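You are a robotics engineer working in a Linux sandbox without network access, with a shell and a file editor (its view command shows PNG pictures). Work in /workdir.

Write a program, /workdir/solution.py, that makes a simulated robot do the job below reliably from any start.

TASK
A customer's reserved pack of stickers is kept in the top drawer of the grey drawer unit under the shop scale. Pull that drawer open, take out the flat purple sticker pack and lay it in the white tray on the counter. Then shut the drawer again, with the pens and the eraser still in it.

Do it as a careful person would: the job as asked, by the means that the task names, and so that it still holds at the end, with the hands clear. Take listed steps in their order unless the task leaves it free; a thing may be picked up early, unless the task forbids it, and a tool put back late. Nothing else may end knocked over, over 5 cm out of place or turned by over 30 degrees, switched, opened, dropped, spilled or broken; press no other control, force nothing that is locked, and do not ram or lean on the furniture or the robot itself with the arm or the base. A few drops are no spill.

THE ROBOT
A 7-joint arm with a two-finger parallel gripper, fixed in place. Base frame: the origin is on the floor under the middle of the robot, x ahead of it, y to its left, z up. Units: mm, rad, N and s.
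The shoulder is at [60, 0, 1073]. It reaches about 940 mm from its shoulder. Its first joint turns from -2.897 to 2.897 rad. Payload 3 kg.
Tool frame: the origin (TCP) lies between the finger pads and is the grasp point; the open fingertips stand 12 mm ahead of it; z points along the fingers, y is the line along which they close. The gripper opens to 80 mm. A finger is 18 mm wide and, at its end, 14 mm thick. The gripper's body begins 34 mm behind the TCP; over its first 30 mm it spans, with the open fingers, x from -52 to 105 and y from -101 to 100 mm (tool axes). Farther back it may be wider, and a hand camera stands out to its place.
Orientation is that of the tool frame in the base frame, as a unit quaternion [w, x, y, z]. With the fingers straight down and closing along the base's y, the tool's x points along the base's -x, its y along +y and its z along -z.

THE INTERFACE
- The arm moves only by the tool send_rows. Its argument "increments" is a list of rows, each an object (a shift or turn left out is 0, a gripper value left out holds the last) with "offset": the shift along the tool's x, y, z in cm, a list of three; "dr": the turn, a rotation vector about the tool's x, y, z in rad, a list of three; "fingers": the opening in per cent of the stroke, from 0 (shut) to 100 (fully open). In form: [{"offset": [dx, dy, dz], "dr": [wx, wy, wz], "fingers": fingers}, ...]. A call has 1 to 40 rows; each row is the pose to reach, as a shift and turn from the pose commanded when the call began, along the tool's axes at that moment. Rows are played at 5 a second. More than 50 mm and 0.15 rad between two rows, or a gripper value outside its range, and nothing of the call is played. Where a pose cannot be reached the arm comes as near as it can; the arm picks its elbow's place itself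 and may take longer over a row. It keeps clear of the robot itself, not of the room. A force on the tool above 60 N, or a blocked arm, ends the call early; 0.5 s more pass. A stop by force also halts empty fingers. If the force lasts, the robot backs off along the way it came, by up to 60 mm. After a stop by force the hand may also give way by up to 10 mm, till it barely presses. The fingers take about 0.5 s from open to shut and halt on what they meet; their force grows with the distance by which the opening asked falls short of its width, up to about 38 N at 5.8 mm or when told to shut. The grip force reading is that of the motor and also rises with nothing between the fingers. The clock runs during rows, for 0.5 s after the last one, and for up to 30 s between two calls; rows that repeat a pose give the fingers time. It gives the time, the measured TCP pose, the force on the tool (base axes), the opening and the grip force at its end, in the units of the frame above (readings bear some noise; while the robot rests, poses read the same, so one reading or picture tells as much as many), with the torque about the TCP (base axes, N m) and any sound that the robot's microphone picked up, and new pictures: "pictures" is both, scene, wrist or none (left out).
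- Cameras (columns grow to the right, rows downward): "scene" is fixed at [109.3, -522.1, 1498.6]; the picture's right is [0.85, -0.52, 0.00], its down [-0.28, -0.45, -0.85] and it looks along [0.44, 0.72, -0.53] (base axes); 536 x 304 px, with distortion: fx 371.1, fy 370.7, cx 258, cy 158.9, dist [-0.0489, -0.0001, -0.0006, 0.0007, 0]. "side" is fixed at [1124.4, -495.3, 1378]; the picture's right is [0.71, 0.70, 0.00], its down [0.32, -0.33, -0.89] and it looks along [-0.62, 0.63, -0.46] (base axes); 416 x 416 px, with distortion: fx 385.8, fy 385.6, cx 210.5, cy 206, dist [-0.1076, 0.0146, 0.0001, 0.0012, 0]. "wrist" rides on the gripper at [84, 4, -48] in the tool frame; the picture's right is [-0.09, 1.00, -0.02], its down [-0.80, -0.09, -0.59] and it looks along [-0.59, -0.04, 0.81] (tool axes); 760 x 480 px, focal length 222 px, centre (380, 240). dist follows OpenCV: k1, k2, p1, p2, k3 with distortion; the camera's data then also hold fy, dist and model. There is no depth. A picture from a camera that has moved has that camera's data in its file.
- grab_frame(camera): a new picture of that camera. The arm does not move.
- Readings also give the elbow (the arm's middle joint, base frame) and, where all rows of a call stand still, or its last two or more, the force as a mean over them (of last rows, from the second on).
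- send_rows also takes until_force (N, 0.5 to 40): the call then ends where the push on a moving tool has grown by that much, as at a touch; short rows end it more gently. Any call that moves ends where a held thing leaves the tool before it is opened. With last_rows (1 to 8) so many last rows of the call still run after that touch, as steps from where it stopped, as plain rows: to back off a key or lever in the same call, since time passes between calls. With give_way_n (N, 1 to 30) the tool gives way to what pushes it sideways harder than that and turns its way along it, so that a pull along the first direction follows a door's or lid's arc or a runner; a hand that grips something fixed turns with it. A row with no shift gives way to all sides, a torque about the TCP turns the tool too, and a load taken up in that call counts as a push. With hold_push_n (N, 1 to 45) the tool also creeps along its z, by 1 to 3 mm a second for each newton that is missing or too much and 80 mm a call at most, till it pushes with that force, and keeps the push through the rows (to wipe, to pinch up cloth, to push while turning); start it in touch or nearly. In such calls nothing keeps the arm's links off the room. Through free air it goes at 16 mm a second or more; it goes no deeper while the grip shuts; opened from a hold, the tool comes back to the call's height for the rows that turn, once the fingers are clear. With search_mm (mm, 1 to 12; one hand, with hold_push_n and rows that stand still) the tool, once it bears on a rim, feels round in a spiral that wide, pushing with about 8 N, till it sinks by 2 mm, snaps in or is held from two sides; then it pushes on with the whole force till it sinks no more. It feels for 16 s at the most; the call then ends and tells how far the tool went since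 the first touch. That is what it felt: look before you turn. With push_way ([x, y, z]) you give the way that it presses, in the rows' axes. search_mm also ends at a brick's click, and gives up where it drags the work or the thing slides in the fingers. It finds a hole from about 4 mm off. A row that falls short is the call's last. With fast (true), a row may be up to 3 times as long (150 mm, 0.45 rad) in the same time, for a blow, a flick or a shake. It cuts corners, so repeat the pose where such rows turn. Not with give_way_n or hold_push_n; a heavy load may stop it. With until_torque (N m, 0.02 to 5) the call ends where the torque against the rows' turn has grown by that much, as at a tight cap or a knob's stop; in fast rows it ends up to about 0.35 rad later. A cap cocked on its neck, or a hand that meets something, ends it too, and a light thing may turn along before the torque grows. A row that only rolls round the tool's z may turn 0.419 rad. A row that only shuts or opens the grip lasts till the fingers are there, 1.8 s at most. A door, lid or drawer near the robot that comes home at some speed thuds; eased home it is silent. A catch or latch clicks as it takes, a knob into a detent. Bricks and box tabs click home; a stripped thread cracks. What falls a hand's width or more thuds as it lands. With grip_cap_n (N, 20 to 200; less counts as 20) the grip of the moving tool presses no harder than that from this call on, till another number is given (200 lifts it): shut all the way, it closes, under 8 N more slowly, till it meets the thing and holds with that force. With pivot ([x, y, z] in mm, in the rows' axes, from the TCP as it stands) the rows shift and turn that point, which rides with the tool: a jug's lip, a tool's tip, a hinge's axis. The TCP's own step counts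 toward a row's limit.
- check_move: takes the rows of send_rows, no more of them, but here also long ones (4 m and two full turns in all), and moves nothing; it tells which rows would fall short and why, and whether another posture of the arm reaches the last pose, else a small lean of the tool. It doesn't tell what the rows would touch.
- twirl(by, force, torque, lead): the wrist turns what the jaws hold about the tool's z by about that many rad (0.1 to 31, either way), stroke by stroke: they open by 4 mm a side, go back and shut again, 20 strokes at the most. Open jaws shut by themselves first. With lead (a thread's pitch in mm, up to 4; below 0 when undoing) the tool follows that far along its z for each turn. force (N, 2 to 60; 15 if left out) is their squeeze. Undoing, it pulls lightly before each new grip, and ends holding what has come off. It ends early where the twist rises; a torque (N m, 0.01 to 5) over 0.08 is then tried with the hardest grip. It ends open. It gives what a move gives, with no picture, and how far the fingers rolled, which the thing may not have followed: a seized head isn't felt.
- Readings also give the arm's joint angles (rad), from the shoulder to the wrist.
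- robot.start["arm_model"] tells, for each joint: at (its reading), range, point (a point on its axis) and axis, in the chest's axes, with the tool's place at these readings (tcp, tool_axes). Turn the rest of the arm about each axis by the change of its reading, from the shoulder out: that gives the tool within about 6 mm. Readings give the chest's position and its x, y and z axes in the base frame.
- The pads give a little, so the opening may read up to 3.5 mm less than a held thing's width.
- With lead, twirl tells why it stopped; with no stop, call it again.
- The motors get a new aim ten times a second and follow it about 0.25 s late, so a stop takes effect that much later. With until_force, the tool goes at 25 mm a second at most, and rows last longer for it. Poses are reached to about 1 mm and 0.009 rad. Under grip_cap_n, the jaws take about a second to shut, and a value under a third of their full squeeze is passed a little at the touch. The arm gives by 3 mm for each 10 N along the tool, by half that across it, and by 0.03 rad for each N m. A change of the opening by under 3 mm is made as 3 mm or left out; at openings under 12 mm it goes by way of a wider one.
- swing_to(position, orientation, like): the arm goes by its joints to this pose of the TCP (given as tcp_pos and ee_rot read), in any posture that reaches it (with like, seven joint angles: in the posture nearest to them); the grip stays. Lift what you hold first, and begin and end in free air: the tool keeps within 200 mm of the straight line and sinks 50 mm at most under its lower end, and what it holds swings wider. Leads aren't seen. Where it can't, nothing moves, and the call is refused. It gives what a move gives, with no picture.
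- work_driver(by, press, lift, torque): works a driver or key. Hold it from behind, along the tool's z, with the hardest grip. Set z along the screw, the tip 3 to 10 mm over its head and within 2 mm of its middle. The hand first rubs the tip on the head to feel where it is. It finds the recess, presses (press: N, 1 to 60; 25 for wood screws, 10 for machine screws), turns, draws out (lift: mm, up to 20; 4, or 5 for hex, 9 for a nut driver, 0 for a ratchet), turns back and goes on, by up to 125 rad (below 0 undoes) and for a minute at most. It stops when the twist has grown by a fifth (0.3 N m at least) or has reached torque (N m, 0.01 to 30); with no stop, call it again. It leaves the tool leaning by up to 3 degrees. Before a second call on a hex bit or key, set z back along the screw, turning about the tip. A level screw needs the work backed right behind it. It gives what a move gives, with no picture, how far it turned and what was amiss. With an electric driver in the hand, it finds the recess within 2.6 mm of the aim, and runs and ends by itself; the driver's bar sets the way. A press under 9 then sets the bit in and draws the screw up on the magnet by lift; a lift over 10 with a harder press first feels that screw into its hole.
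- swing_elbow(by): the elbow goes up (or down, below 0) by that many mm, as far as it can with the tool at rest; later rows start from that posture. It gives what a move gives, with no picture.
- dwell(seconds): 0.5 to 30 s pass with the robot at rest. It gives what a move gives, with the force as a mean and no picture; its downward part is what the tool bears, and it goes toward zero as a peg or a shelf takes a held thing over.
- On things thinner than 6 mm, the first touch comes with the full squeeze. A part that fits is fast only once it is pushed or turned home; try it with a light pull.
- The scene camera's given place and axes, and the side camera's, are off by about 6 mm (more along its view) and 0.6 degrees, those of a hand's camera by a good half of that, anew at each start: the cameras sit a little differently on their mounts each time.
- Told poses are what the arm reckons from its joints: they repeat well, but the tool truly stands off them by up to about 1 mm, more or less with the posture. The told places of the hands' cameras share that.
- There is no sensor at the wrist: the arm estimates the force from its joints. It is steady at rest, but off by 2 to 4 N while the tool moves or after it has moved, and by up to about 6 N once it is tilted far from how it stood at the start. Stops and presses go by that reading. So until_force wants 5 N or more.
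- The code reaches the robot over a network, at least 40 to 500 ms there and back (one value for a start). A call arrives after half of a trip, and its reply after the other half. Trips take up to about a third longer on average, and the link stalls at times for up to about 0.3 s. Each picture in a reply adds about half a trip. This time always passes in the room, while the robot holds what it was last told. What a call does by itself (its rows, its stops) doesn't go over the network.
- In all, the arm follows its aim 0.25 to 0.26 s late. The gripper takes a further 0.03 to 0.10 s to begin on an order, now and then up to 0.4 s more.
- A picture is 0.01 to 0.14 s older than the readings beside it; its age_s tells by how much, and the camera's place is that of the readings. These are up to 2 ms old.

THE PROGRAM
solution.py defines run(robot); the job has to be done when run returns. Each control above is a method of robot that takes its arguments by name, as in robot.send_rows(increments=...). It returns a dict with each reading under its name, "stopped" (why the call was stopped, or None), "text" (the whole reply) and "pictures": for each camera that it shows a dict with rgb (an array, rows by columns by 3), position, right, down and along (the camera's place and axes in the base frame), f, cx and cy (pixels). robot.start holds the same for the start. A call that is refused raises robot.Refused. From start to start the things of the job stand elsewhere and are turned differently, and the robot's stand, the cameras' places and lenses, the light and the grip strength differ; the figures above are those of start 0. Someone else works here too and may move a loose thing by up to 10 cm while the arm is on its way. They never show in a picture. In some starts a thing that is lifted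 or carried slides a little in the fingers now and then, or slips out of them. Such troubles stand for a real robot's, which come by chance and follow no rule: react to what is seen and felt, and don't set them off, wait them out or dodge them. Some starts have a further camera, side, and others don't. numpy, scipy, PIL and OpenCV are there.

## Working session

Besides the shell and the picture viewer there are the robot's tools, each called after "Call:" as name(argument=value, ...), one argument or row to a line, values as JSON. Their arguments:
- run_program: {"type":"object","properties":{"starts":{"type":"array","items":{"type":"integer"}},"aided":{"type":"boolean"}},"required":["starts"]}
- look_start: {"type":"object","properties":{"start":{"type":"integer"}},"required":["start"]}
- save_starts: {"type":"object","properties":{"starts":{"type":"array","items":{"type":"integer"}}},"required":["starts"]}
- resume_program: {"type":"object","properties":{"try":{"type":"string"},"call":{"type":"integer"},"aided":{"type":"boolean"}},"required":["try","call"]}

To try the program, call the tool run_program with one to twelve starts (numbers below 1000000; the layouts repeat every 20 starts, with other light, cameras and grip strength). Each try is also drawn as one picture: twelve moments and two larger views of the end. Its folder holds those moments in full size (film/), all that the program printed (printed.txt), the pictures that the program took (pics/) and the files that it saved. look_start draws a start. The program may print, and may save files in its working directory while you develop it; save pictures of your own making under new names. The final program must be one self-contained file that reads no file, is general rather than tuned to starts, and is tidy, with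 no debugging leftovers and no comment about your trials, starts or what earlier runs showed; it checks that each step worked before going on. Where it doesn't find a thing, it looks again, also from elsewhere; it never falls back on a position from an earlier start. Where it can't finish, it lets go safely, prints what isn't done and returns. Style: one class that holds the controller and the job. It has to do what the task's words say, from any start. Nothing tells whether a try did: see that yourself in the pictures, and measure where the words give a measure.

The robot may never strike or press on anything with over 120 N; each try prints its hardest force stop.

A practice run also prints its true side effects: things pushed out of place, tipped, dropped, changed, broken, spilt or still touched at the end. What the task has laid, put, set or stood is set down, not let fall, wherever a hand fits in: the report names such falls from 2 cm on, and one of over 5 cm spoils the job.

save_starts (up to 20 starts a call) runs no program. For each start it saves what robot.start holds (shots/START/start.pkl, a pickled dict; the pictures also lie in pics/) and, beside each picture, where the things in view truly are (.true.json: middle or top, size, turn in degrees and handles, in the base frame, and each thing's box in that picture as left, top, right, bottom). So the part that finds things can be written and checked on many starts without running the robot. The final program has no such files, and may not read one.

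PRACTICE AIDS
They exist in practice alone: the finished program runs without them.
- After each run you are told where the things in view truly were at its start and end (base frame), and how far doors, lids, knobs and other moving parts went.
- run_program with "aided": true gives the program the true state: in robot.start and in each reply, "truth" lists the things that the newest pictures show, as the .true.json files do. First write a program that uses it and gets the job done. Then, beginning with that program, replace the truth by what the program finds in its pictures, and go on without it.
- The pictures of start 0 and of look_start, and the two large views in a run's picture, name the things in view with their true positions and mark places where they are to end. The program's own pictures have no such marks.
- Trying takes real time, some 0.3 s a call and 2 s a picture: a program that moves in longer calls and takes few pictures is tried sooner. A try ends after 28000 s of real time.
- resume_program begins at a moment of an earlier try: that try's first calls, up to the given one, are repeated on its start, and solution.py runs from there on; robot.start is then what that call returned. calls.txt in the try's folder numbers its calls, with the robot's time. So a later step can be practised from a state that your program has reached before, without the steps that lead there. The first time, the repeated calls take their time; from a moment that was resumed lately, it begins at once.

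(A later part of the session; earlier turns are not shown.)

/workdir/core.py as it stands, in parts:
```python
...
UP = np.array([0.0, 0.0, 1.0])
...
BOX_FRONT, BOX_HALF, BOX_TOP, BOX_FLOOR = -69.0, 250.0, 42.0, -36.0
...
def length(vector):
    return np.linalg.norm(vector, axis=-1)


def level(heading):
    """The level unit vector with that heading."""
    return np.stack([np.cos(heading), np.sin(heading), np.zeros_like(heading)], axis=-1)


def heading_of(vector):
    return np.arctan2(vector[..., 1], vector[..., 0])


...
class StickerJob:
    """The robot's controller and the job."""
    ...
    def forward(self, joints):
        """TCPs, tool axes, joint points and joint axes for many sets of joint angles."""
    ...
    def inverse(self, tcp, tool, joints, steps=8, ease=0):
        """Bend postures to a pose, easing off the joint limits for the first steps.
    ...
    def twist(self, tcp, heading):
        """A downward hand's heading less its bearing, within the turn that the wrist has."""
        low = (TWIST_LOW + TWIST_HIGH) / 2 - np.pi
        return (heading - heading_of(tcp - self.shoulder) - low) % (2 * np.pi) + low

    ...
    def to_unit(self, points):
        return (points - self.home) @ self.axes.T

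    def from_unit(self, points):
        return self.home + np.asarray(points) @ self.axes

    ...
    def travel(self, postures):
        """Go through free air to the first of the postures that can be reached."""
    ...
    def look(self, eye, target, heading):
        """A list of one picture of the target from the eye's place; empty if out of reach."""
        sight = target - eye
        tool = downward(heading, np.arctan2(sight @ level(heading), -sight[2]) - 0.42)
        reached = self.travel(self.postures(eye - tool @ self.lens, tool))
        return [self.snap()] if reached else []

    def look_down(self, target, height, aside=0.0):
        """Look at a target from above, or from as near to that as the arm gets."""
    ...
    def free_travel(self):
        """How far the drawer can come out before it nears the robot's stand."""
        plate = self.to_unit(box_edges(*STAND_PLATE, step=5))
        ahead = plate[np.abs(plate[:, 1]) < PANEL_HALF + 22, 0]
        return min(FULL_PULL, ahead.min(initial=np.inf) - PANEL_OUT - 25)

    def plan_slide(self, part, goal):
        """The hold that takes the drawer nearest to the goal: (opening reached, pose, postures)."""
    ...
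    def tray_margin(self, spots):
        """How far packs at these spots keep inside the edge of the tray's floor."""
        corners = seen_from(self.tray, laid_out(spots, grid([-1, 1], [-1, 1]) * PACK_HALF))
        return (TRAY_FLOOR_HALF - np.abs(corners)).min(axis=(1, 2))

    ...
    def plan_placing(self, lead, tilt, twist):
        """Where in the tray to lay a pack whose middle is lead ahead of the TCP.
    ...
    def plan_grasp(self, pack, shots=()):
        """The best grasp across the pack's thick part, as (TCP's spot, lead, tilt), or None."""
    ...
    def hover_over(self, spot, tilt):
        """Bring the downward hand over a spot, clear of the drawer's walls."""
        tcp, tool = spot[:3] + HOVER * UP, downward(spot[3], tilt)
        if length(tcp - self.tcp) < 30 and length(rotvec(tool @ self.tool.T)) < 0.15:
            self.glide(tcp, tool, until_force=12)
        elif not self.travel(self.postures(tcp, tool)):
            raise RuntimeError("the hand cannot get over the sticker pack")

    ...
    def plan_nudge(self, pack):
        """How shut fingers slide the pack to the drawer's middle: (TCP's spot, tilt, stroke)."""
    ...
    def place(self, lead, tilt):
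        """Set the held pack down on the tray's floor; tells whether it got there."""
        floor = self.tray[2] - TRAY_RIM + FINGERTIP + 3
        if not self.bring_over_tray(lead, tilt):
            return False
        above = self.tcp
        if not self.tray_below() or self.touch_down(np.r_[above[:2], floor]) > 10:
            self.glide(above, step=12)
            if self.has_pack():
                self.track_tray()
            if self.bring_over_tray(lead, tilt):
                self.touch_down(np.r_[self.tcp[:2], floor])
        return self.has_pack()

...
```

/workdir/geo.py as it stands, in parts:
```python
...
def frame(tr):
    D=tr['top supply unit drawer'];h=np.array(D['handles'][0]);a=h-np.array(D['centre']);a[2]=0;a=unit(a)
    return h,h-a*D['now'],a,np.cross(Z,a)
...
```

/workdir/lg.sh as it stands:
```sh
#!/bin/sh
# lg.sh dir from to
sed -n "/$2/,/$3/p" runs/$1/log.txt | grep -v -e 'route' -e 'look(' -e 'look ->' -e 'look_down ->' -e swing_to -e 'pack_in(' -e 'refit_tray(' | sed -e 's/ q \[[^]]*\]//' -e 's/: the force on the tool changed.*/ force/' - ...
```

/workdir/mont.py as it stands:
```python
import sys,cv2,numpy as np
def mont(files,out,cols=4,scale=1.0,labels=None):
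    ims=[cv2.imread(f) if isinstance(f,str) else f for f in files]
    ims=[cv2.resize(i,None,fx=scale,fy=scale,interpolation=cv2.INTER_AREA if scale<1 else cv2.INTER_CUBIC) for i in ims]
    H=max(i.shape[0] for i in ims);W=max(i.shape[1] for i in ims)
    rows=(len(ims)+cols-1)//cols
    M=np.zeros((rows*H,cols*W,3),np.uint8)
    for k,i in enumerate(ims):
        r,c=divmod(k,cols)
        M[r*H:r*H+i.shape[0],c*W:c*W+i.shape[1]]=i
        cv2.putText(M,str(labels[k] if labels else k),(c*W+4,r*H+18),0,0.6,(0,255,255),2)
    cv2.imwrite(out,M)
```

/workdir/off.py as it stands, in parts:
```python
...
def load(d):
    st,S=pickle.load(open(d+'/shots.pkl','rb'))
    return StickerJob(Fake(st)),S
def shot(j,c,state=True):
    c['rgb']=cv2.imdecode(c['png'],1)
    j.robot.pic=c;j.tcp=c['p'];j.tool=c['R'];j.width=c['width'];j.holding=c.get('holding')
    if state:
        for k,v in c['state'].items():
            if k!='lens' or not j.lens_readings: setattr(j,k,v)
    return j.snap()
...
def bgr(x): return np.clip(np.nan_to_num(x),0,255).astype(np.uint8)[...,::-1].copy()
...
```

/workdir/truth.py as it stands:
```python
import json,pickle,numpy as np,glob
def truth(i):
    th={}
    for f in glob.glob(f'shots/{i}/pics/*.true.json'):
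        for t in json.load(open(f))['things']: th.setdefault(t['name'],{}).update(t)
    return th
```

Call:
run_program(
  starts=[36,37,38,39,40,41,42,43,44,45,46,48],
  aided=true,
)

```text
start 36: the program ran to its end; ended at 196 s after 88 calls; force stops 0; side effects: none; picture: runs/013_start36/film.png
truly, at the start (base frame, mm): top supply unit drawer middle [511.0, 614.0, 774.0], slid to 43.0 (shut 0.0, open 475.0); weighing tray top [47.0, 550.0, 898.0], turned -160.0 degrees
truly, at the end (base frame, mm): top supply unit drawer middle [510.0, 657.0, 774.0], slid to -0.0 (shut 0.0, open 475.0); sticker pack middle [45.0, 541.0, 906.0], turned 111.0 degrees; weighing tray top [47.0, 550.0, 898.0], turned -160.0 degrees; shop scale tare button middle [719.0, 682.0, 959.0], slid to -0.0 (shut 0.0, open 2.0); shop scale middle [576.0, 745.0, 1105.0], turned 44.0 degrees
truly, parts that move: top supply unit drawer slides from 0 (shut) to 475 (open) mm: 43 at the start, -0 to 446.8 on the way, -0 at the end; shop scale tare button slides from 0 (shut) to 2 (open) mm: -0 at the start, -0 to -0 on the way, -0 at the end; second supply unit drawer slides from 0 (shut) to 475 (open) mm: 0 at the start, 0 to 0 on the way, 0 at the end

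start 37: the program ran to its end; ended at 184 s after 84 calls; force stops 0; side effects: none; picture: runs/013_start37/film.png
truly, at the start (base frame, mm): top supply unit drawer middle [526.0, 796.0, 775.0], slid to 50.6 (shut 0.0, open 475.0); weighing tray top [122.0, 790.0, 899.0], turned 84.0 degrees; weighing tray middle [122.0, 790.0, 905.0], turned 84.0 degrees
truly, at the end (base frame, mm): top supply unit drawer middle [528.0, 847.0, 775.0], slid to 0.1 (shut 0.0, open 475.0); sticker pack middle [111.0, 792.0, 907.0], turned 173.0 degrees; weighing tray top [122.0, 792.0, 899.0], turned 84.0 degrees; shop scale tare button middle [706.0, 816.0, 960.0], slid to -0.0 (shut 0.0, open 2.0)
truly, parts that move: top supply unit drawer slides from 0 (shut) to 475 (open) mm: 50.6 at the start, 0.1 to 444.2 on the way, 0.1 at the end; shop scale tare button slides from 0 (shut) to 2 (open) mm: -0 at the start, -0 to -0 on the way, -0 at the end; second supply unit drawer slides from 0 (shut) to 475 (open) mm: 0 at the start, 0 to 0 on the way, 0 at the end; third supply unit drawer slides from 0 (shut) to 475 (open) mm: 0 at the start, 0 to 0 on the way, 0 at the end

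start 38: the program ran to its end; ended at 154 s after 71 calls; force stops 0; side effects: none; picture: runs/013_start38/film.png
truly, at the start (base frame, mm): top supply unit drawer middle [572.0, 736.0, 770.0], slid to 40.7 (shut 0.0, open 475.0); weighing tray top [112.0, 687.0, 894.0], turned 93.0 degrees; weighing tray middle [112.0, 687.0, 900.0], turned 93.0 degrees
truly, at the end (base frame, mm): top supply unit drawer middle [573.0, 777.0, 770.0], slid to 0.0 (shut 0.0, open 475.0); sticker pack middle [125.0, 684.0, 902.0], turned 3.0 degrees; weighing tray top [112.0, 688.0, 894.0], turned 93.0 degrees; shop scale tare button middle [698.0, 728.0, 955.0], slid to -0.0 (shut 0.0, open 2.0); shop scale middle [654.0, 877.0, 1101.0], turned -6.0 degrees
truly, parts that move: top supply unit drawer slides from 0 (shut) to 475 (open) mm: 40.7 at the start, -0 to 445.1 on the way, 0 at the end; shop scale tare button slides from 0 (shut) to 2 (open) mm: -0 at the start, -0 to -0 on the way, -0 at the end; second supply unit drawer slides from 0 (shut) to 475 (open) mm: 0 at the start, 0 to 0 on the way, 0 at the end; third supply unit drawer slides from 0 (shut) to 475 (open) mm: 0 at the start, 0 to 0 on the way, 0 at the end

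start 39: the program ran to its end; ended at 154 s after 68 calls; force stops 0; side effects: none; picture: runs/013_start39/film.png
truly, at the start (base frame, mm): top supply unit drawer middle [579.0, 817.0, 779.0], slid to 0.0 (shut 0.0, open 475.0); weighing tray top [291.0, 716.0, 903.0], turned -152.0 degrees
truly, at the end (base frame, mm): top supply unit drawer middle [579.0, 817.0, 779.0], slid to 0.0 (shut 0.0, open 475.0); sticker pack middle [296.0, 703.0, 911.0], turned 119.0 degrees; weighing tray top [291.0, 716.0, 903.0], turned -152.0 degrees; weighing tray middle [291.0, 716.0, 909.0], turned -152.0 degrees; shop scale tare button middle [785.0, 806.0, 964.0], slid to -0.0 (shut 0.0, open 2.0)
truly, parts that move: top supply unit drawer slides from 0 (shut) to 475 (open) mm: 0 at the start, 0 to 445.1 on the way, 0 at the end; shop scale tare button slides from 0 (shut) to 2 (open) mm: -0 at the start, -0 to -0 on the way, -0 at the end; second supply unit drawer slides from 0 (shut) to 475 (open) mm: 0 at the start, 0 to 0 on the way, 0 at the end; third supply unit drawer slides from 0 (shut) to 475 (open) mm: 0 at the start, 0 to 0 on the way, 0 at the end

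start 40: the program ran to its end; ended at 168 s after 70 calls; force stops 0; side effects: none; picture: runs/013_start40/film.png
truly, at the start (base frame, mm): top supply unit drawer middle [929.0, 223.0, 782.0], slid to 94.7 (shut 0.0, open 475.0); sticker pack middle [874.0, 176.0, 771.0], turned -97.0 degrees; weighing tray top [628.0, 549.0, 906.0], turned 119.0 degrees
truly, at the end (base frame, mm): top supply unit drawer middle [997.0, 288.0, 782.0], slid to 0.0 (shut 0.0, open 475.0); sticker pack middle [615.0, 546.0, 914.0], turned 31.0 degrees; weighing tray top [628.0, 549.0, 906.0], turned 119.0 degrees; shop scale tare button middle [1049.0, 143.0, 968.0], slid to -0.0 (shut 0.0, open 2.0)
truly, parts that move: top supply unit drawer slides from 0 (shut) to 475 (open) mm: 94.7 at the start, 0 to 445.3 on the way, 0 at the end; shop scale tare button slides from 0 (shut) to 2 (open) mm: -0 at the start, -0 to -0 on the way, -0 at the end; second supply unit drawer slides from 0 (shut) to 475 (open) mm: 0 at the start, 0 to 0 on the way, 0 at the end; third supply unit drawer slides from 0 (shut) to 475 (open) mm: 0 at the start, 0 to 0 on the way, 0 at the end

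start 41: the program ran to its end; ended at 166 s after 71 calls; force stops 0; side effects: none; picture: runs/013_start41/film.png
truly, at the start (base frame, mm): top supply unit drawer middle [553.0, 751.0, 773.0], slid to 88.8 (shut 0.0, open 475.0); sticker pack middle [624.0, 654.0, 761.0], turned 119.0 degrees; weighing tray top [9.0, 774.0, 897.0], turned 100.0 degrees; weighing tray middle [9.0, 774.0, 903.0], turned 100.0 degrees
truly, at the end (base frame, mm): top supply unit drawer middle [555.0, 839.0, 773.0], slid to 0.1 (shut 0.0, open 475.0); sticker pack middle [9.0, 768.0, 905.0], turned -4.0 degrees; weighing tray top [9.0, 774.0, 897.0], turned 100.0 degrees; shop scale tare button middle [584.0, 785.0, 958.0], slid to -0.0 (shut 0.0, open 2.0)
truly, parts that move: top supply unit drawer slides from 0 (shut) to 475 (open) mm: 88.8 at the start, 0.1 to 449.9 on the way, 0.1 at the end; shop scale tare button slides from 0 (shut) to 2 (open) mm: -0 at the start, -0 to -0 on the way, -0 at the end; second supply unit drawer slides from 0 (shut) to 475 (open) mm: 0 at the start, 0 to 0 on the way, 0 at the end; supply cupboard door turns from 0 (shut) to 108 (open) degrees: 0 at the start, 0 to 0 on the way, 0 at the end; third supply unit drawer slides from 0 (shut) to 475 (open) mm: 0 at the start, 0 to 0 on the way, 0 at the end

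start 42: the program ran to its end; ended at 188 s after 84 calls; force stops 0; side effects: none; picture: runs/013_start42/film.png
truly, at the start (base frame, mm): top supply unit drawer middle [830.0, -464.0, 773.0], slid to 55.1 (shut 0.0, open 475.0); sticker pack middle [874.0, -605.0, 761.0], turned 12.0 degrees; weighing tray top [760.0, -139.0, 897.0], turned -79.0 degrees
truly, at the end (base frame, mm): top supply unit drawer middle [884.0, -460.0, 773.0], slid to 0.0 (shut 0.0, open 475.0); sticker pack middle [750.0, -146.0, 905.0], turned 12.0 degrees; weighing tray top [760.0, -139.0, 897.0], turned -79.0 degrees; shop scale tare button middle [877.0, -651.0, 958.0], slid to -0.0 (shut 0.0, open 2.0); weighing tray middle [760.0, -139.0, 903.0], turned -79.0 degrees; shop scale middle [970.0, -526.0, 1104.0], turned -59.0 degrees
truly, parts that move: top supply unit drawer slides from 0 (shut) to 475 (open) mm: 55.1 at the start, 0 to 448 on the way, 0 at the end; shop scale tare button slides from 0 (shut) to 2 (open) mm: -0 at the start, -0 to -0 on the way, -0 at the end; second supply unit drawer slides from 0 (shut) to 475 (open) mm: 0 at the start, 0 to 0 on the way, 0 at the end; third supply unit drawer slides from 0 (shut) to 475 (open) mm: 0 at the start, 0 to 0 on the way, 0 at the end

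start 43: the program ran to its end; ended at 162 s after 71 calls; force stops 0; side effects: none; picture: runs/013_start43/film.png
truly, at the start (base frame, mm): top supply unit drawer middle [876.0, 482.0, 779.0], slid to 0.0 (shut 0.0, open 475.0); weighing tray top [552.0, 664.0, 903.0], turned 147.0 degrees
truly, at the end (base frame, mm): top supply unit drawer middle [876.0, 482.0, 779.0], slid to 0.0 (shut 0.0, open 475.0); sticker pack middle [513.0, 638.0, 911.0], turned 57.0 degrees; weighing tray top [552.0, 664.0, 903.0], turned 147.0 degrees; shop scale tare button middle [890.0, 396.0, 965.0], slid to -0.0 (shut 0.0, open 2.0); shop scale middle [1004.0, 502.0, 1110.0], turned -70.0 degrees
truly, parts that move: top supply unit drawer slides from 0 (shut) to 475 (open) mm: 0 at the start, 0 to 444.4 on the way, 0 at the end; shop scale tare button slides from 0 (shut) to 2 (open) mm: -0 at the start, -0 to -0 on the way, -0 at the end; second supply unit drawer slides from 0 (shut) to 475 (open) mm: 0 at the start, 0 to 0 on the way, 0 at the end; third supply unit drawer slides from 0 (shut) to 475 (open) mm: 0 at the start, 0 to 0 on the way, 0 at the end

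start 44: the program ran to its end; ended at 174 s after 77 calls; force stops 0; side effects: none; picture: runs/013_start44/film.png
truly, at the start (base frame, mm): top supply unit drawer middle [811.0, 392.0, 776.0], slid to 83.9 (shut 0.0, open 475.0); sticker pack middle [744.0, 459.0, 764.0], turned 123.0 degrees; weighing tray top [388.0, 840.0, 900.0], turned 123.0 degrees
truly, at the end (base frame, mm): top supply unit drawer middle [877.0, 444.0, 776.0], slid to 0.0 (shut 0.0, open 475.0); sticker pack middle [431.0, 776.0, 908.0], turned -56.0 degrees; weighing tray top [388.0, 840.0, 900.0], turned 123.0 degrees; shop scale middle [1011.0, 432.0, 1107.0], turned -28.0 degrees
truly, parts that move: top supply unit drawer slides from 0 (shut) to 475 (open) mm: 83.9 at the start, -0 to 443.4 on the way, 0 at the end; shop scale tare button slides from 0 (shut) to 2 (open) mm: -0 at the start, -0 to -0 on the way, -0 at the end; second supply unit drawer slides from 0 (shut) to 475 (open) mm: 0 at the start, 0 to 0 on the way, 0 at the end; supply cupboard door turns from 0 (shut) to 108 (open) degrees: 0 at the start, 0 to 0 on the way, 0 at the end; third supply unit drawer slides from 0 (shut) to 475 (open) mm: 0 at the start, 0 to 0 on the way, 0 at the end

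start 45: the program ran to its end; ended at 159 s after 72 calls; force stops 0; side effects: none; picture: runs/013_start45/film.png
truly, at the start (base frame, mm): top supply unit drawer middle [689.0, 617.0, 772.0], slid to 54.8 (shut 0.0, open 475.0); sticker pack middle [651.0, 537.0, 760.0], turned -177.0 degrees; weighing tray top [123.0, 565.0, 896.0], turned -142.0 degrees
truly, at the end (base frame, mm): top supply unit drawer middle [689.0, 672.0, 772.0], slid to 0.0 (shut 0.0, open 475.0); sticker pack middle [119.0, 576.0, 904.0], turned -50.0 degrees; weighing tray top [123.0, 566.0, 896.0], turned -142.0 degrees
truly, parts that move: top supply unit drawer slides from 0 (shut) to 475 (open) mm: 54.8 at the start, 0 to 444.3 on the way, 0 at the end; shop scale tare button slides from 0 (shut) to 2 (open) mm: -0 at the start, -0 to -0 on the way, -0 at the end; second supply unit drawer slides from 0 (shut) to 475 (open) mm: 0 at the start, 0 to 0 on the way, 0 at the end; third supply unit drawer slides from 0 (shut) to 475 (open) mm: 0 at the start, 0 to 0 on the way, 0 at the end; supply cupboard door turns from 0 (shut) to 108 (open) degrees: 0 at the start, 0 to 0 on the way, 0 at the end

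start 46: the program ran to its end; ended at 158 s after 68 calls; force stops 0; side effects: none; picture: runs/013_start46/film.png
truly, at the start (base frame, mm): top supply unit drawer middle [786.0, 587.0, 777.0], slid to 0.0 (shut 0.0, open 475.0); weighing tray top [394.0, 787.0, 901.0], turned 41.0 degrees
truly, at the end (base frame, mm): top supply unit drawer middle [786.0, 587.0, 777.0], slid to 0.0 (shut 0.0, open 475.0); sticker pack middle [388.0, 791.0, 909.0], turned 131.0 degrees; weighing tray top [394.0, 787.0, 901.0], turned 41.0 degrees; shop scale tare button middle [771.0, 528.0, 962.0], slid to -0.0 (shut 0.0, open 2.0); shop scale middle [911.0, 596.0, 1108.0], turned -87.0 degrees
truly, parts that move: top supply unit drawer slides from 0 (shut) to 475 (open) mm: 0 at the start, 0 to 444.1 on the way, 0 at the end; shop scale tare button slides from 0 (shut) to 2 (open) mm: -0 at the start, -0 to -0 on the way, -0 at the end; second supply unit drawer slides from 0 (shut) to 475 (open) mm: 0 at the start, 0 to 0 on the way, 0 at the end; third supply unit drawer slides from 0 (shut) to 475 (open) mm: 0 at the start, 0 to 0 on the way, 0 at the end

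start 48: the program ran to its end; ended at 178 s after 88 calls; force stops 0; side effects: none; picture: runs/013_start48/film.png
truly, at the start (base frame, mm): top supply unit drawer middle [723.0, 555.0, 774.0], slid to 0.0 (shut 0.0, open 475.0); weighing tray top [293.0, 784.0, 898.0], turned -74.0 degrees
truly, at the end (base frame, mm): top supply unit drawer middle [723.0, 555.0, 774.0], slid to 0.0 (shut 0.0, open 475.0); sticker pack middle [272.0, 779.0, 906.0], turned 17.0 degrees; weighing tray top [292.0, 784.0, 898.0], turned -74.0 degrees; shop scale tare button middle [872.0, 419.0, 960.0], slid to -0.0 (shut 0.0, open 2.0); shop scale middle [856.0, 574.0, 1105.0], turned -17.0 degrees
truly, parts that move: top supply unit drawer slides from 0 (shut) to 475 (open) mm: 0 at the start, 0 to 389.9 on the way, 0 at the end; shop scale tare button slides from 0 (shut) to 2 (open) mm: -0 at the start, -0 to -0 on the way, -0 at the end; second supply unit drawer slides from 0 (shut) to 475 (open) mm: 0 at the start, 0 to 0 on the way, 0 at the end; third supply unit drawer slides from 0 (shut) to 475 (open) mm: 0 at the start, 0 to 0 on the way, 0 at the end
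```

```bash
cd /workdir && python ev.py '013*' | cut -c1-400; grep -h REFUSED runs/01*/log.txt | cut -c1-330 | sort | uniq -c | sort -rn | head -5;  grep -B3 -A3 REFUSED runs/012_start35/log.txt | cut -c1-200 | head -24; grep -h 'place_unit' runs/013*/log.txt | sed 's/.*opening/opening/' | awk 'NR%2==0'
```

```text
013_start36 g.79 g.93 F p.55 p.24 p.33 p.79 A p.86 p.86 low0.78[-3.1 -0.8] w58.7 [-12.50,0.00] t1.00 TRACK_TRAY t1.00 t1.00 t1.00 g.00 V p.71@-143,-468,111 <click> home 
013_start37 g.68 g.94 F p.90@200,-46,-29 A p.91 p.90 low0.87[-1.3 -0.8] w58.9 [5.00,0.00] SLIP[197.5 -52. 48.4] F p.91@196,-54,-29 A p.93 p.93 low0.88[-1.6 -0.5] w58.7 [5.00,0.00] t1.00 V p.86@-171,-415,113 <click> home 
013_start38 g.58 g.90 F p.88@279,-134,-29 A p.85 p.88 low0.80[-4.5 0.3] w58.8 [-12.50,0.00] t1.00 V p.89@-132,-443,112 <click> home 
013_start39 g.48 g.89 F p.78@255,89,-29 A p.94 p.94 low0.87[-0.1 0.3] w58.8 [-17.50,0.00] t1.00 V p.82@-140,-290,110 <click> home 
013_start40 g.53 g.88 F p.78@270,-5,-29 A p.94 p.94 low0.88[-1.3 -1.2] w58.7 [-12.50,0.00] t1.00 V p.78@-149,-449,112 <click> home 
013_start41 g.59 g.93 F p.77@294,71,-29 A p.90 p.90 low0.90[ 1.1 -0. ] w58.7 [-40.00,-0.36] t1.00 V p.84@-166,-543,112 <click> home 
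013_start42 g.49 g.88 F p.90@167,139,-29 A p.93 p.94 low0.89[-0.7 -1.1] w58.8 [-10.00,0.00] SLIP[163.2 147.6 129.3] <thud> F p.90@151,135,-29 A p.94 p.94 low0.87[ 0.2 -1.9] w58.8 [-10.00,0.00] t1.00 V p.81@-137,-323,112 <click> home 
013_start43 g.72 g.87 F p.93@221,-137,-29 A p.94 p.94 low0.88[-1.6 -0.1] w58.5 [17.50,0.00] t0.91 V p.85@-96,-365,113 <click> home 
013_start44 g.67 g.90 F p.76@209,-94,-29 A p.91 p.92 low0.84[ 1.1 -1.1] w58.8 [-40.00,-0.24] t0.64 TRACK_TRAY t1.00 t1.00 t1.00 g.96 V p.87@-100,-534,113 <click> home 
013_start45 g.60 g.87 F p.75@279,-41,-29 A p.92 p.92 low0.88[ 1.1 -0.4] w59.0 [-40.00,0.00] t1.00 V p.77@-152,-571,114 <click> home 
013_start46 g.80 g.94 F p.82@290,112,-29 A p.95 p.93 low0.95[0.4 0.4] w58.8 [-20.00,-0.36] t1.00 V p.86@-128,-432,113 <click> home 
013_start48 g.67 g.89 F p.91@187,-76,-29 A p.95 p.96 low0.87[-1.9 -0.2] w58.7 [2.50,0.00] SLIP[ -97. -426.4 161.1] F p.21 p.77 A p.83 p.83 low0.62[-1.7 -0.5] w59.3 [25.00,0.00] t1.00 V p.80@-125,-487,113 <click> home 
      1     #8 swing_to REFUSED it found no way there; nothing moved
      1     #7 swing_to REFUSED it found no way there; nothing moved
      1     #6 swing_to REFUSED it found no way there; nothing moved
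      1     #5 swing_to REFUSED it found no way there; nothing moved
    route 3
    #3 swing_to   t=4 b [ -42.3  495.1 1219.4] w 80.1 F [1.9, -1.3, 0.5] q [ 1.4  -0.32  0.36  2.07  0.03  1.17  1.15] dq 0.01 
    #4 swing_to   t=7 b [ -56.2  376.4 1242.4] w 80.1 F [0.6, -1.1, -0.7] q [ 1.65 -0.48  0.2   2.09  0.01  1.58  0.24] dq 0.06 
    #5 swing_to REFUSED it found no way there; nothing moved
    route 1
    #6 swing_to REFUSED it found no way there; nothing moved
    route 1
    #7 swing_to REFUSED it found no way there; nothing moved
    route 1
    #8 swing_to REFUSED it found no way there; nothing moved
  look -> [] (0.3s)
  look([ 109.94  326.21 1222.9 ],[155.26 622.77 742.9 ],1.42)
    route 1
opening 40.8 TRUE now 43.0 home [-3.7 -1.3  1.8] yaw -0.7
opening 49.7 TRUE now 50.6 home [-2.8  1.  -1.6] yaw 0.2
opening 40.8 TRUE now 40.7 home [-1.9 -0.2  0.4] yaw -0.5
opening 0.0 TRUE now 0.0 home [-1.9 -0.5  2.1] yaw 0.4
opening 94.5 TRUE now 94.7 home [-3.6  1.2  0.5] yaw -0.3
opening 84.1 TRUE now 88.8 home [-7.  -0.9 -0.1] yaw -0.2
opening 52.7 TRUE now 55.1 home [-3.6 -1.8  0.9] yaw -0.3
opening 0.0 TRUE now 0.0 home [-2.5 -0.5 -0.5] yaw -0.1
opening 85.6 TRUE now 83.9 home [ 0.6 -1.5 -0.8] yaw -0.4
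opening 55.7 TRUE now 54.8 home [ 1.1  0.1 -0.5] yaw 0.0
opening 0.4 TRUE now 0.0 home [-0.6 -0.7 -0.3] yaw -0.0
opening 0.0 TRUE now 0.0 home [-2.4 -2.7 -0.4] yaw -0.2
```

```bash
cd /workdir && ./lg.sh 013_start36 'low\|aim ->' '^shut_drawer' | grep -v search | cut -c1-150; cat > t11.py <<'E'
from off import *
ims=[]
for d in ('013_start36','013_start44'):
    j,S=load('runs/'+d)
    ks=[k for k,c in enumerate(S) if c['holding']=='pack']
    for k in (ks[0]-1,ks[0],ks[-1]):
        c=S[k];s=shot(j,c);ims.append(bgr(c['rgb']));print(c['truth']['sticker pack']['centre'],c['p'])
mont(ims,'v/p.png',3,0.6)
E
python t11.py
```

```text
 aim -> [[566.72 152.98 762.78 1.01],[[573.41 163.54 768.78 1.01],-12.50,0.00]] 
 #46 rows 20 {'until_force': 8} t=92 u [246.9 50. 7.3] w 79.6 F [-0.7, 0.5, 1.9] 
 #47 snap 13 
 #48 rows 17 {'until_force': 5} t=96 u [246.9 50.2 -24. ] w 79.6 F [-0.8, 0.5, 3.1] STOP stopped in row 14 force
 #49 rows 1 t=97 u [247. 50. -22.5] w 79.6 F [-1.1, 0.3, 1.2] 
 #50 rows 3 {'grip_cap_n': 22} t=98 u [247. 50. -22.6] w 58.7 F [-1.1, 0.2, 1.3] 
pick -> [-12.50,0.00] 
place(-12.50,0.00)
 #51 rows 16 t=102 u [246.3 49.2 162.3] w 58.7 F [-0.5, 0.6, 1.2] 
 carry([[428.45 362.25 954.16],[390.88 428.38 954.16],[336.12 460.1 954.16],[ 37.14 552.04 954.16]],3.50,0.00)
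 #52 rows 40 t=111 u [-155. -475.7 160.1] w 56.4 F [1.4, -0.8, 0.9] 
 carry -> True 
 #53 snap 14 tray 1.00
 #54 rows 22 {'until_force': 5} t=115 u [-154.6 -475.6 127.3] w 56.4 F [-0.6, -0.7, 2.0] STOP stopped in row 15 force
 #55 rows 9 {'until_force': 7} t=116 u [-154.7 -475.4 127.4] w 56.4 F [-0.3, 0.6, 2.5] STOP stopped in row 3 force
 #56 rows 3 t=118 u [-154.9 -475.6 160.2] w 56.4 F [-0.2, 0.1, 0.4] 
 track_tray()
 #57 rows 8 {'until_force': 15} t=120 u [-154.8 -475.4 184.7] w 55.3 F [-0.5, -0.4, 0.6] 
 #58 snap 15 tray 1.00
 #59 rows 16 {'until_force': 15} t=124 u [-154.8 -475.7 185.6] w 55.3 F [-0.2, -0.1, 1.1] 
 #60 snap 16 tray 1.00
 #61 rows 8 {'until_force': 15} t=127 u [-155. -475.2 184.7] w 55.3 F [0.5, -0.2, 0.8] 
 #62 snap 17 tray 1.00
 track_tray -> None ERR [-6.4 3. ] yaw 0.7
 #63 rows 2 t=130 u [-155.3 -475.8 163.1] w 55.3 F [-0.5, 0.7, 2.4] 
 carry([[ 32.4 539.24 954.16]],3.50,0.00)
 #64 rows 2 t=131 u [-141.4 -480.9 161.1] w 55.3 F [0.2, 0.1, 1.4] 
 carry -> True 
 #65 rows 23 {'until_force': 5} t=135 u [-141.6 -481.3 130.5] w 55.3 F [-0.3, -0.4, 3.8] STOP stopped in row 15 force
 #66 rows 11 {'until_force': 7} t=136 u [-141.7 -481.2 130.4] w 55.3 F [-0.1, -0.3, 2.5] STOP stopped in row 3 force
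place -> True 
let_go()
 #67 rows 3 t=138 u [-141.7 -481.2 130.4] w 80.0 F [-0.1, -0.3, 2.3] 
 #68 rows 4 t=139 u [-141. -481.1 165.3] w 80.0 F [0.4, 0.2, 1.8] 
 #69 rows 5 t=141 u [-140.4 -481.2 259. ] w 80.0 F [-1.8, -0.7, 1.3] 
let_go -> None 
pack_in_tray()
 look_down([ 40.56 553.02 912.16],300,0.00)
 #71 snap 18 
 refit_tray -> True ERR [ 6.1 -1.3] yaw 0.1
 pack_in -> [[ 46.35 540.95 903.16 3.51],0.71] u[-143. -468. 111.] ERR [-1.2 0.5] dz -3 yaw 0.3
pack_in_tray -> True 
shut_drawer()
[566.0, 155.0, 762.0] [573.2 163.7 799.1]
[50.0, 556.0, 942.0] [ 38.2 553.1 951.9]
[50.0, 555.0, 965.0] [ 38.7 553.1 976.5]
[462.0, 237.0, 764.0] [495. 259. 800.]
[432.0, 775.0, 948.0] [398.5 753.8 957.7]
[432.0, 776.0, 973.0] [398.3 754.  982.2]
```

View /workdir/v/p.png

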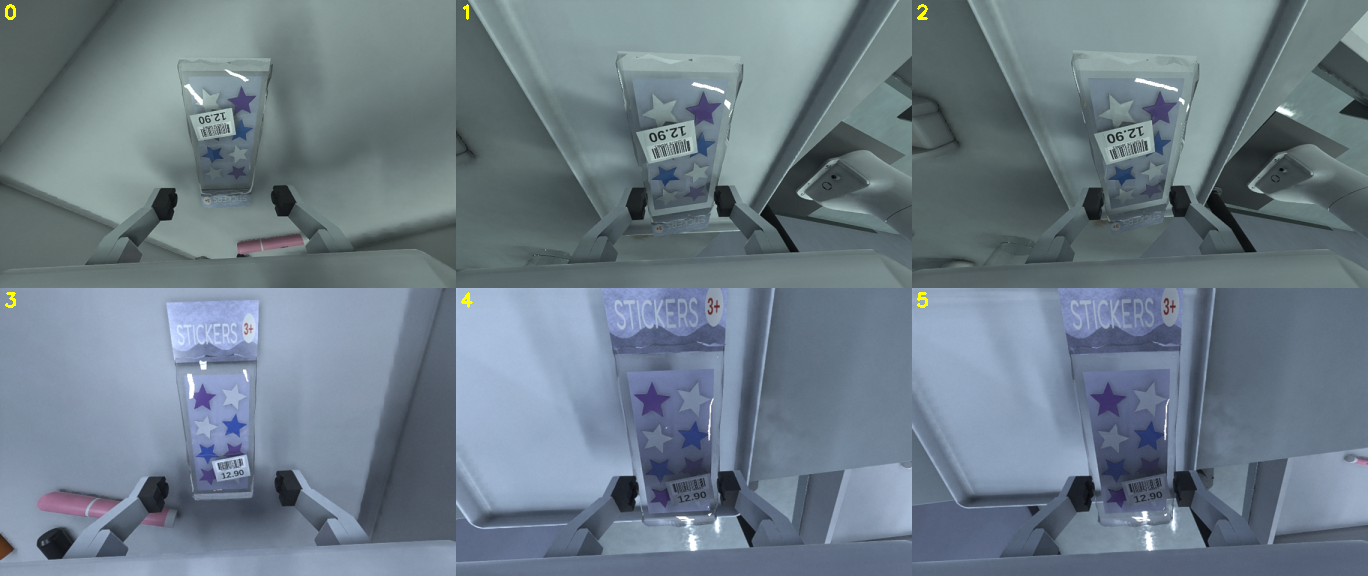

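```bash
cd /workdir && sed -i 's/floor\]) > 10:/floor]) > 13:/' core.py && cat > mc3.py <<'E'
import pickle,sys,time,numpy as np
from core import *
from truth import truth
from geo import frame
np.set_printoptions(precision=2,suppress=True,linewidth=200)
class Fake:
    class Refused(Exception):pass
    def __init__(s,start): s.start=start
for i in range(20):
    j=StickerJob(Fake(pickle.load(open(f'shots/{i}/start.pkl','rb'))))
    T=truth(i);h,h0,a,s=frame(T);j.home=h0;j.axes=np.array([a,s,UP])
    W=T['weighing tray'];t=np.array(W['top'])
    print(i,'shoulder',j.to_unit(j.shoulder).round(),'yaw %.0f'%np.degrees(heading_of(-a)),'d_handle %.0f bear %.0f d_tray %.0f bear %.0f'%(length((h0-j.shoulder)[:2]),np.degrees(heading_of(h0-j.shoulder)),length((t-j.shoulder)[:2]),np.degrees(heading_of(t-j.shoulder))),'free %.0f'%j.free_travel(),'tcp',j.tcp.round())
E
python mc3.py; cat fake.py | head -70
```

```text
0 shoulder [ 628. -446.  273.] yaw 44 d_handle 770 bear 9 d_tray 790 bear 44 free 445 tcp [ 540. -113. 1182.]
1 shoulder [ 605. -477.  282.] yaw 89 d_handle 770 bear 51 d_tray 776 bear 94 free 445 tcp [ 166.  481. 1169.]
2 shoulder [ 546. -516.  282.] yaw 4 d_handle 751 bear -39 d_tray 714 bear -11 free 445 tcp [ 414.   36. 1198.]
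3 shoulder [ 675. -234.  276.] yaw 45 d_handle 714 bear 26 d_tray 827 bear 53 free 445 tcp [ 434.  222. 1135.]
4 shoulder [ 672. -157.  280.] yaw 38 d_handle 690 bear 25 d_tray 902 bear 69 free 445 tcp [ 100.  369. 1126.]
5 shoulder [ 424. -632.  284.] yaw 90 d_handle 761 bear 34 d_tray 568 bear 84 free 445 tcp [ 288.  480. 1144.]
6 shoulder [ 677. -149.  279.] yaw 48 d_handle 694 bear 36 d_tray 855 bear 67 free 445 tcp [ 255.  465. 1113.]
7 shoulder [ 534. -375.  275.] yaw -1 d_handle 653 bear -36 d_tray 641 bear 3 free 445 tcp [ 310. -374. 1110.]
8 shoulder [ 608. -146.  281.] yaw 50 d_handle 625 bear 36 d_tray 818 bear 73 free 394 tcp [ 198.  409. 1137.]
9 shoulder [ 463. -268.  273.] yaw 42 d_handle 535 bear 12 d_tray 653 bear 62 free 303 tcp [ 253.  499. 1171.]
10 shoulder [ 575. -137.  276.] yaw 47 d_handle 591 bear 34 d_tray 807 bear 74 free 363 tcp [ 108.  496. 1176.]
11 shoulder [ 667. -240.  270.] yaw 40 d_handle 709 bear 20 d_tray 792 bear 49 free 445 tcp [ 344.  166. 1129.]
12 shoulder [ 480. -488.  286.] yaw 84 d_handle 685 bear 39 d_tray 619 bear 72 free 445 tcp [ 528.   28. 1091.]
13 shoulder [ 642. -357.  269.] yaw 86 d_handle 734 bear 57 d_tray 789 bear 87 free 432 tcp [ 245.  294. 1174.]
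14 shoulder [ 617. -490.  283.] yaw 38 d_handle 788 bear -0 d_tray 752 bear 42 free 445 tcp [ 485. -177. 1135.]
15 shoulder [ 591. -376.  270.] yaw 94 d_handle 701 bear 62 d_tray 705 bear 99 free 390 tcp [ -50.  519. 1190.]
16 shoulder [ 402. -466.  281.] yaw 91 d_handle 615 bear 42 d_tray 550 bear 91 free 445 tcp [ 377.  305. 1101.]
17 shoulder [ 621. -433.  281.] yaw 88 d_handle 757 bear 53 d_tray 792 bear 86 free 445 tcp [ 147.  424. 1132.]
18 shoulder [ 555. -478.  285.] yaw 87 d_handle 733 bear 47 d_tray 689 bear 86 free 445 tcp [ 384.  317. 1103.]
19 shoulder [ 552. -549.  277.] yaw 92 d_handle 778 bear 47 d_tray 752 bear 72 free 445 tcp [ 392.   51. 1105.]
# kinematic fake robot with true perception, to shake out planner bugs
import pickle,sys,time,numpy as np
from core import *
import core
from truth import truth
from geo import frame
np.set_printoptions(precision=2,suppress=True,linewidth=200)
class Fake:
    class Refused(Exception):pass
    def __init__(s,start): s.start=start;s.n=0;s.worst=[999,999]
    def rep(s,q,stopped=None):
        j=s.j;t,R,_,_=j.forward(q[None]);s.n+=1
        return {'tcp_pos':t[0],'ee_rot':np.roll(Rotation.from_matrix(R[0]).as_quat(),1),'joint angles':q,'width':s.j.width,'stopped':stopped}
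    def swing_to(s,position,orientation,like): return s.rep(np.array(like))
for i in range(20):
    r=Fake(pickle.load(open(f'shots/{i}/start.pkl','rb')));j=r.j=StickerJob(r);j.snap=lambda:'s'
    T=truth(i);h,h0,a,s=frame(T);t=time.time()
    first = heading_of(j.tcp - j.shoulder);sense = -1 if first > 0 else 1;o=''
    for number, turn in enumerate((0, 0.5, 1.0, 1.5)):
        bearing = first + sense * turn
        eye = j.shoulder + level(bearing) * 330 + UP * (150 if number % 2 else 280)
        o+=str(len(j.look(eye, eye + level(bearing) * 300 - UP * 480, bearing)))
    j.home=h0;j.axes=np.array([a,s,UP]);j.opening=(h-h0)@a;o+=' '
    away = -np.sign(j.to_unit(j.shoulder)[1])
    for out, aside, up in ((100, 0, 330), (170, 40, 240), (220, 20, 150), (140, 90, 300),(200, -70, 200), (190, 130, 170)):
        eye = j.from_unit([j.opening + out, away * aside, up])
        o+=str(len(j.look(eye, h - 40 * UP, heading_of(-j.axes[0]))))
    t1=time.time();g=j.free_travel();reach,pose,post=j.plan_slide('handle',g);t2=time.time()
    ok=j.travel(post)
    print(i,o,'%.1fs'%(t1-t),'free %.0f reach %.0f'%(g,reach),j.to_unit(pose[0])[1].round(),post[0],'%.1fs'%(t2-t1),ok,r.n,'%.1fs'%(time.time()-t2))
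```

```bash
cd /workdir && cat > mc3.py <<'E'
import pickle,sys,time,numpy as np
from core import *
from multiprocessing import Pool
np.set_printoptions(precision=2,suppress=True,linewidth=200)
class Fake:
    class Refused(Exception):pass
    def __init__(s,start): s.start=start
    def swing_to(s,position,orientation,like):
        q=np.array(like);t,R,_,_=s.j.forward(q[None])
        return {'tcp_pos':t[0],'ee_rot':np.roll(Rotation.from_matrix(R[0]).as_quat(),1),'joint angles':q,'width':s.j.width,'stopped':None}
def work(i):
    rg=np.random.default_rng(i);r=Fake(pickle.load(open(f'shots/{i%20}/start.pkl','rb')));j=r.j=StickerJob(r);j.snap=lambda:'s'
    while True:
        d=rg.uniform(520,820);ang=np.radians(rg.uniform(8,60));yaw=np.radians(rg.choice([0,45,90])+rg.uniform(-8,8));bear=yaw-ang
        a=-level(yaw);j.axes=np.array([a,np.cross(UP,a),UP]);j.home=j.shoulder+level(bear)*d-UP*rg.uniform(268,288)
        j.tray=np.r_[j.from_unit([rg.uniform(-175,-105),rg.uniform(-615,-288),122]),yaw+np.pi/2+rg.uniform(-1,1)*(0.45 if rg.random()<.5 else 1.6)]
        dt=length((j.tray[:3]-j.shoulder)[:2])
        if -0.8<bear<1.15 and dt<930 and j.free_travel()>270:break
    j.opening=max(0,rg.uniform(-50,95));o=[]
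    head='%d sh %s yaw %.0f d %.0f dt %.0f free %.0f'%(i,j.to_unit(j.shoulder)[:2].round(),np.degrees(yaw),d,dt,j.free_travel())
    try:
        away = -np.sign(j.to_unit(j.shoulder)[1]);n=0
        for out, aside, up in ((100, 0, 330), (170, 40, 240), (220, 20, 150), (140, 90, 300),(200, -70, 200), (190, 130, 170)):
            if n<3:n+=len(j.look(j.from_unit([j.opening + out, away * aside, up]), j.from_unit([j.opening,0,-40]), heading_of(-a)))
        if n<3:o.append('LOOKS%d'%n)
        if not j.look_down(j.tray[:3],320):o.append('NOTRAYLOOK')
        g=j.free_travel();j.width=50;reach,pose,post=j.plan_slide('handle',g)
        if pose is None or not j.travel(post): raise RuntimeError('NOHANDLE')
        j.opening=reach;j.joints=j.inverse(pose[0]+a*reach-45*pose[1][:,2],pose[1],j.joints[None],30)[0][0]
        if reach<g-15:o.append('reach%.0f'%reach)
        j.width=80
        if not j.look_down(j.from_unit([(j.opening + BOX_FRONT) / 2, 0, BOX_FLOOR]),380):o.append('NODRAWERLOOK')
        while True:
            p=np.r_[j.from_unit([j.opening+rg.uniform(-285,-150),rg.uniform(-145,145),-29]),rg.uniform(0,2*np.pi)]
            if j.to_unit(p[:3])[0]+g-j.opening>90:break
        k=0
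        while (gr:=j.plan_grasp(p)) is None:
            if j.to_unit(p[:3])[0]<130 and g>j.opening+15:
                reach,pose,post=j.plan_slide('panel',g)
                if pose is not None and reach>j.opening+10:p[:3]+=a*(reach-j.opening);j.opening=reach;o.append('further%.0f'%reach);continue
            spot,tilt,st=j.plan_nudge(p);p[:3]+=st;k+=1
        if k>1:o.append('nudges%d'%k)
        spot,lead,tilt=gr
        j.hover_over(spot,tilt)
        ps,c=j.plan_placing(lead,tilt,j.twist(spot[:3],spot[3]));m=j.tray_margin((ps+np.r_[lead*level(ps[3]),0])[None])[0]
        if m<20:o.append('margin%.0f'%m)
        if j.plan_slide('handle',0.0)[0]>0:
            o.append('shutpanel');reach=j.plan_slide('panel',200.)[0];j.opening=reach
        reach,pose,post=j.plan_slide('handle',0.0);j.width=50
        if reach>0 or not j.travel(post):o.append('NOSHUT')
    except RuntimeError as e:o.append('FAIL '+str(e)[:30])
    return head+' '+' '.join(o) if o else None
if __name__=='__main__':
    R=Pool(2).map(work,range(int(sys.argv[1]),int(sys.argv[2])),1);print('\n'.join(x for x in R if x))
E
time OMP_NUM_THREADS=1 timeout 570 python mc3.py 0 120
```

```text
17 sh [ 742. -218.] yaw 43 d 774 dt 927 free 445 FAIL no grasp takes the sticker pac
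25 sh [563. -79.] yaw -2 d 568 dt 754 free 445 reach207 further385 shutpanel
34 sh [ 489. -262.] yaw 83 d 555 dt 635 free 275 FAIL no grasp takes the sticker pac
43 sh [ 704. -128.] yaw 50 d 716 dt 897 free 445 margin20
51 sh [ 733. -326.] yaw 41 d 803 dt 894 free 445 margin10
75 sh [ 467. -672.] yaw 86 d 819 dt 595 free 445 nudges2
82 sh [ 499. -650.] yaw 98 d 819 dt 618 free 445 LOOKS2
83 sh [ 605. -110.] yaw -3 d 615 dt 792 free 445 reach284 further445 shutpanel
114 sh [ 712. -196.] yaw 3 d 738 dt 886 free 445 margin5
117 sh [ 751. -218.] yaw -2 d 783 dt 921 free 445 FAIL no grasp takes the sticker pac/workdir/core.py:927: RuntimeWarning: divide by zero encountered in scalar divide
  stroke *= min(1.0, 45 / length(stroke))
/workdir/core.py:927: RuntimeWarning: divide by zero encountered in scalar divide
  stroke *= min(1.0, 45 / length(stroke))

real	6m47.975s
user	13m6.451s
sys	0m21.417s
```

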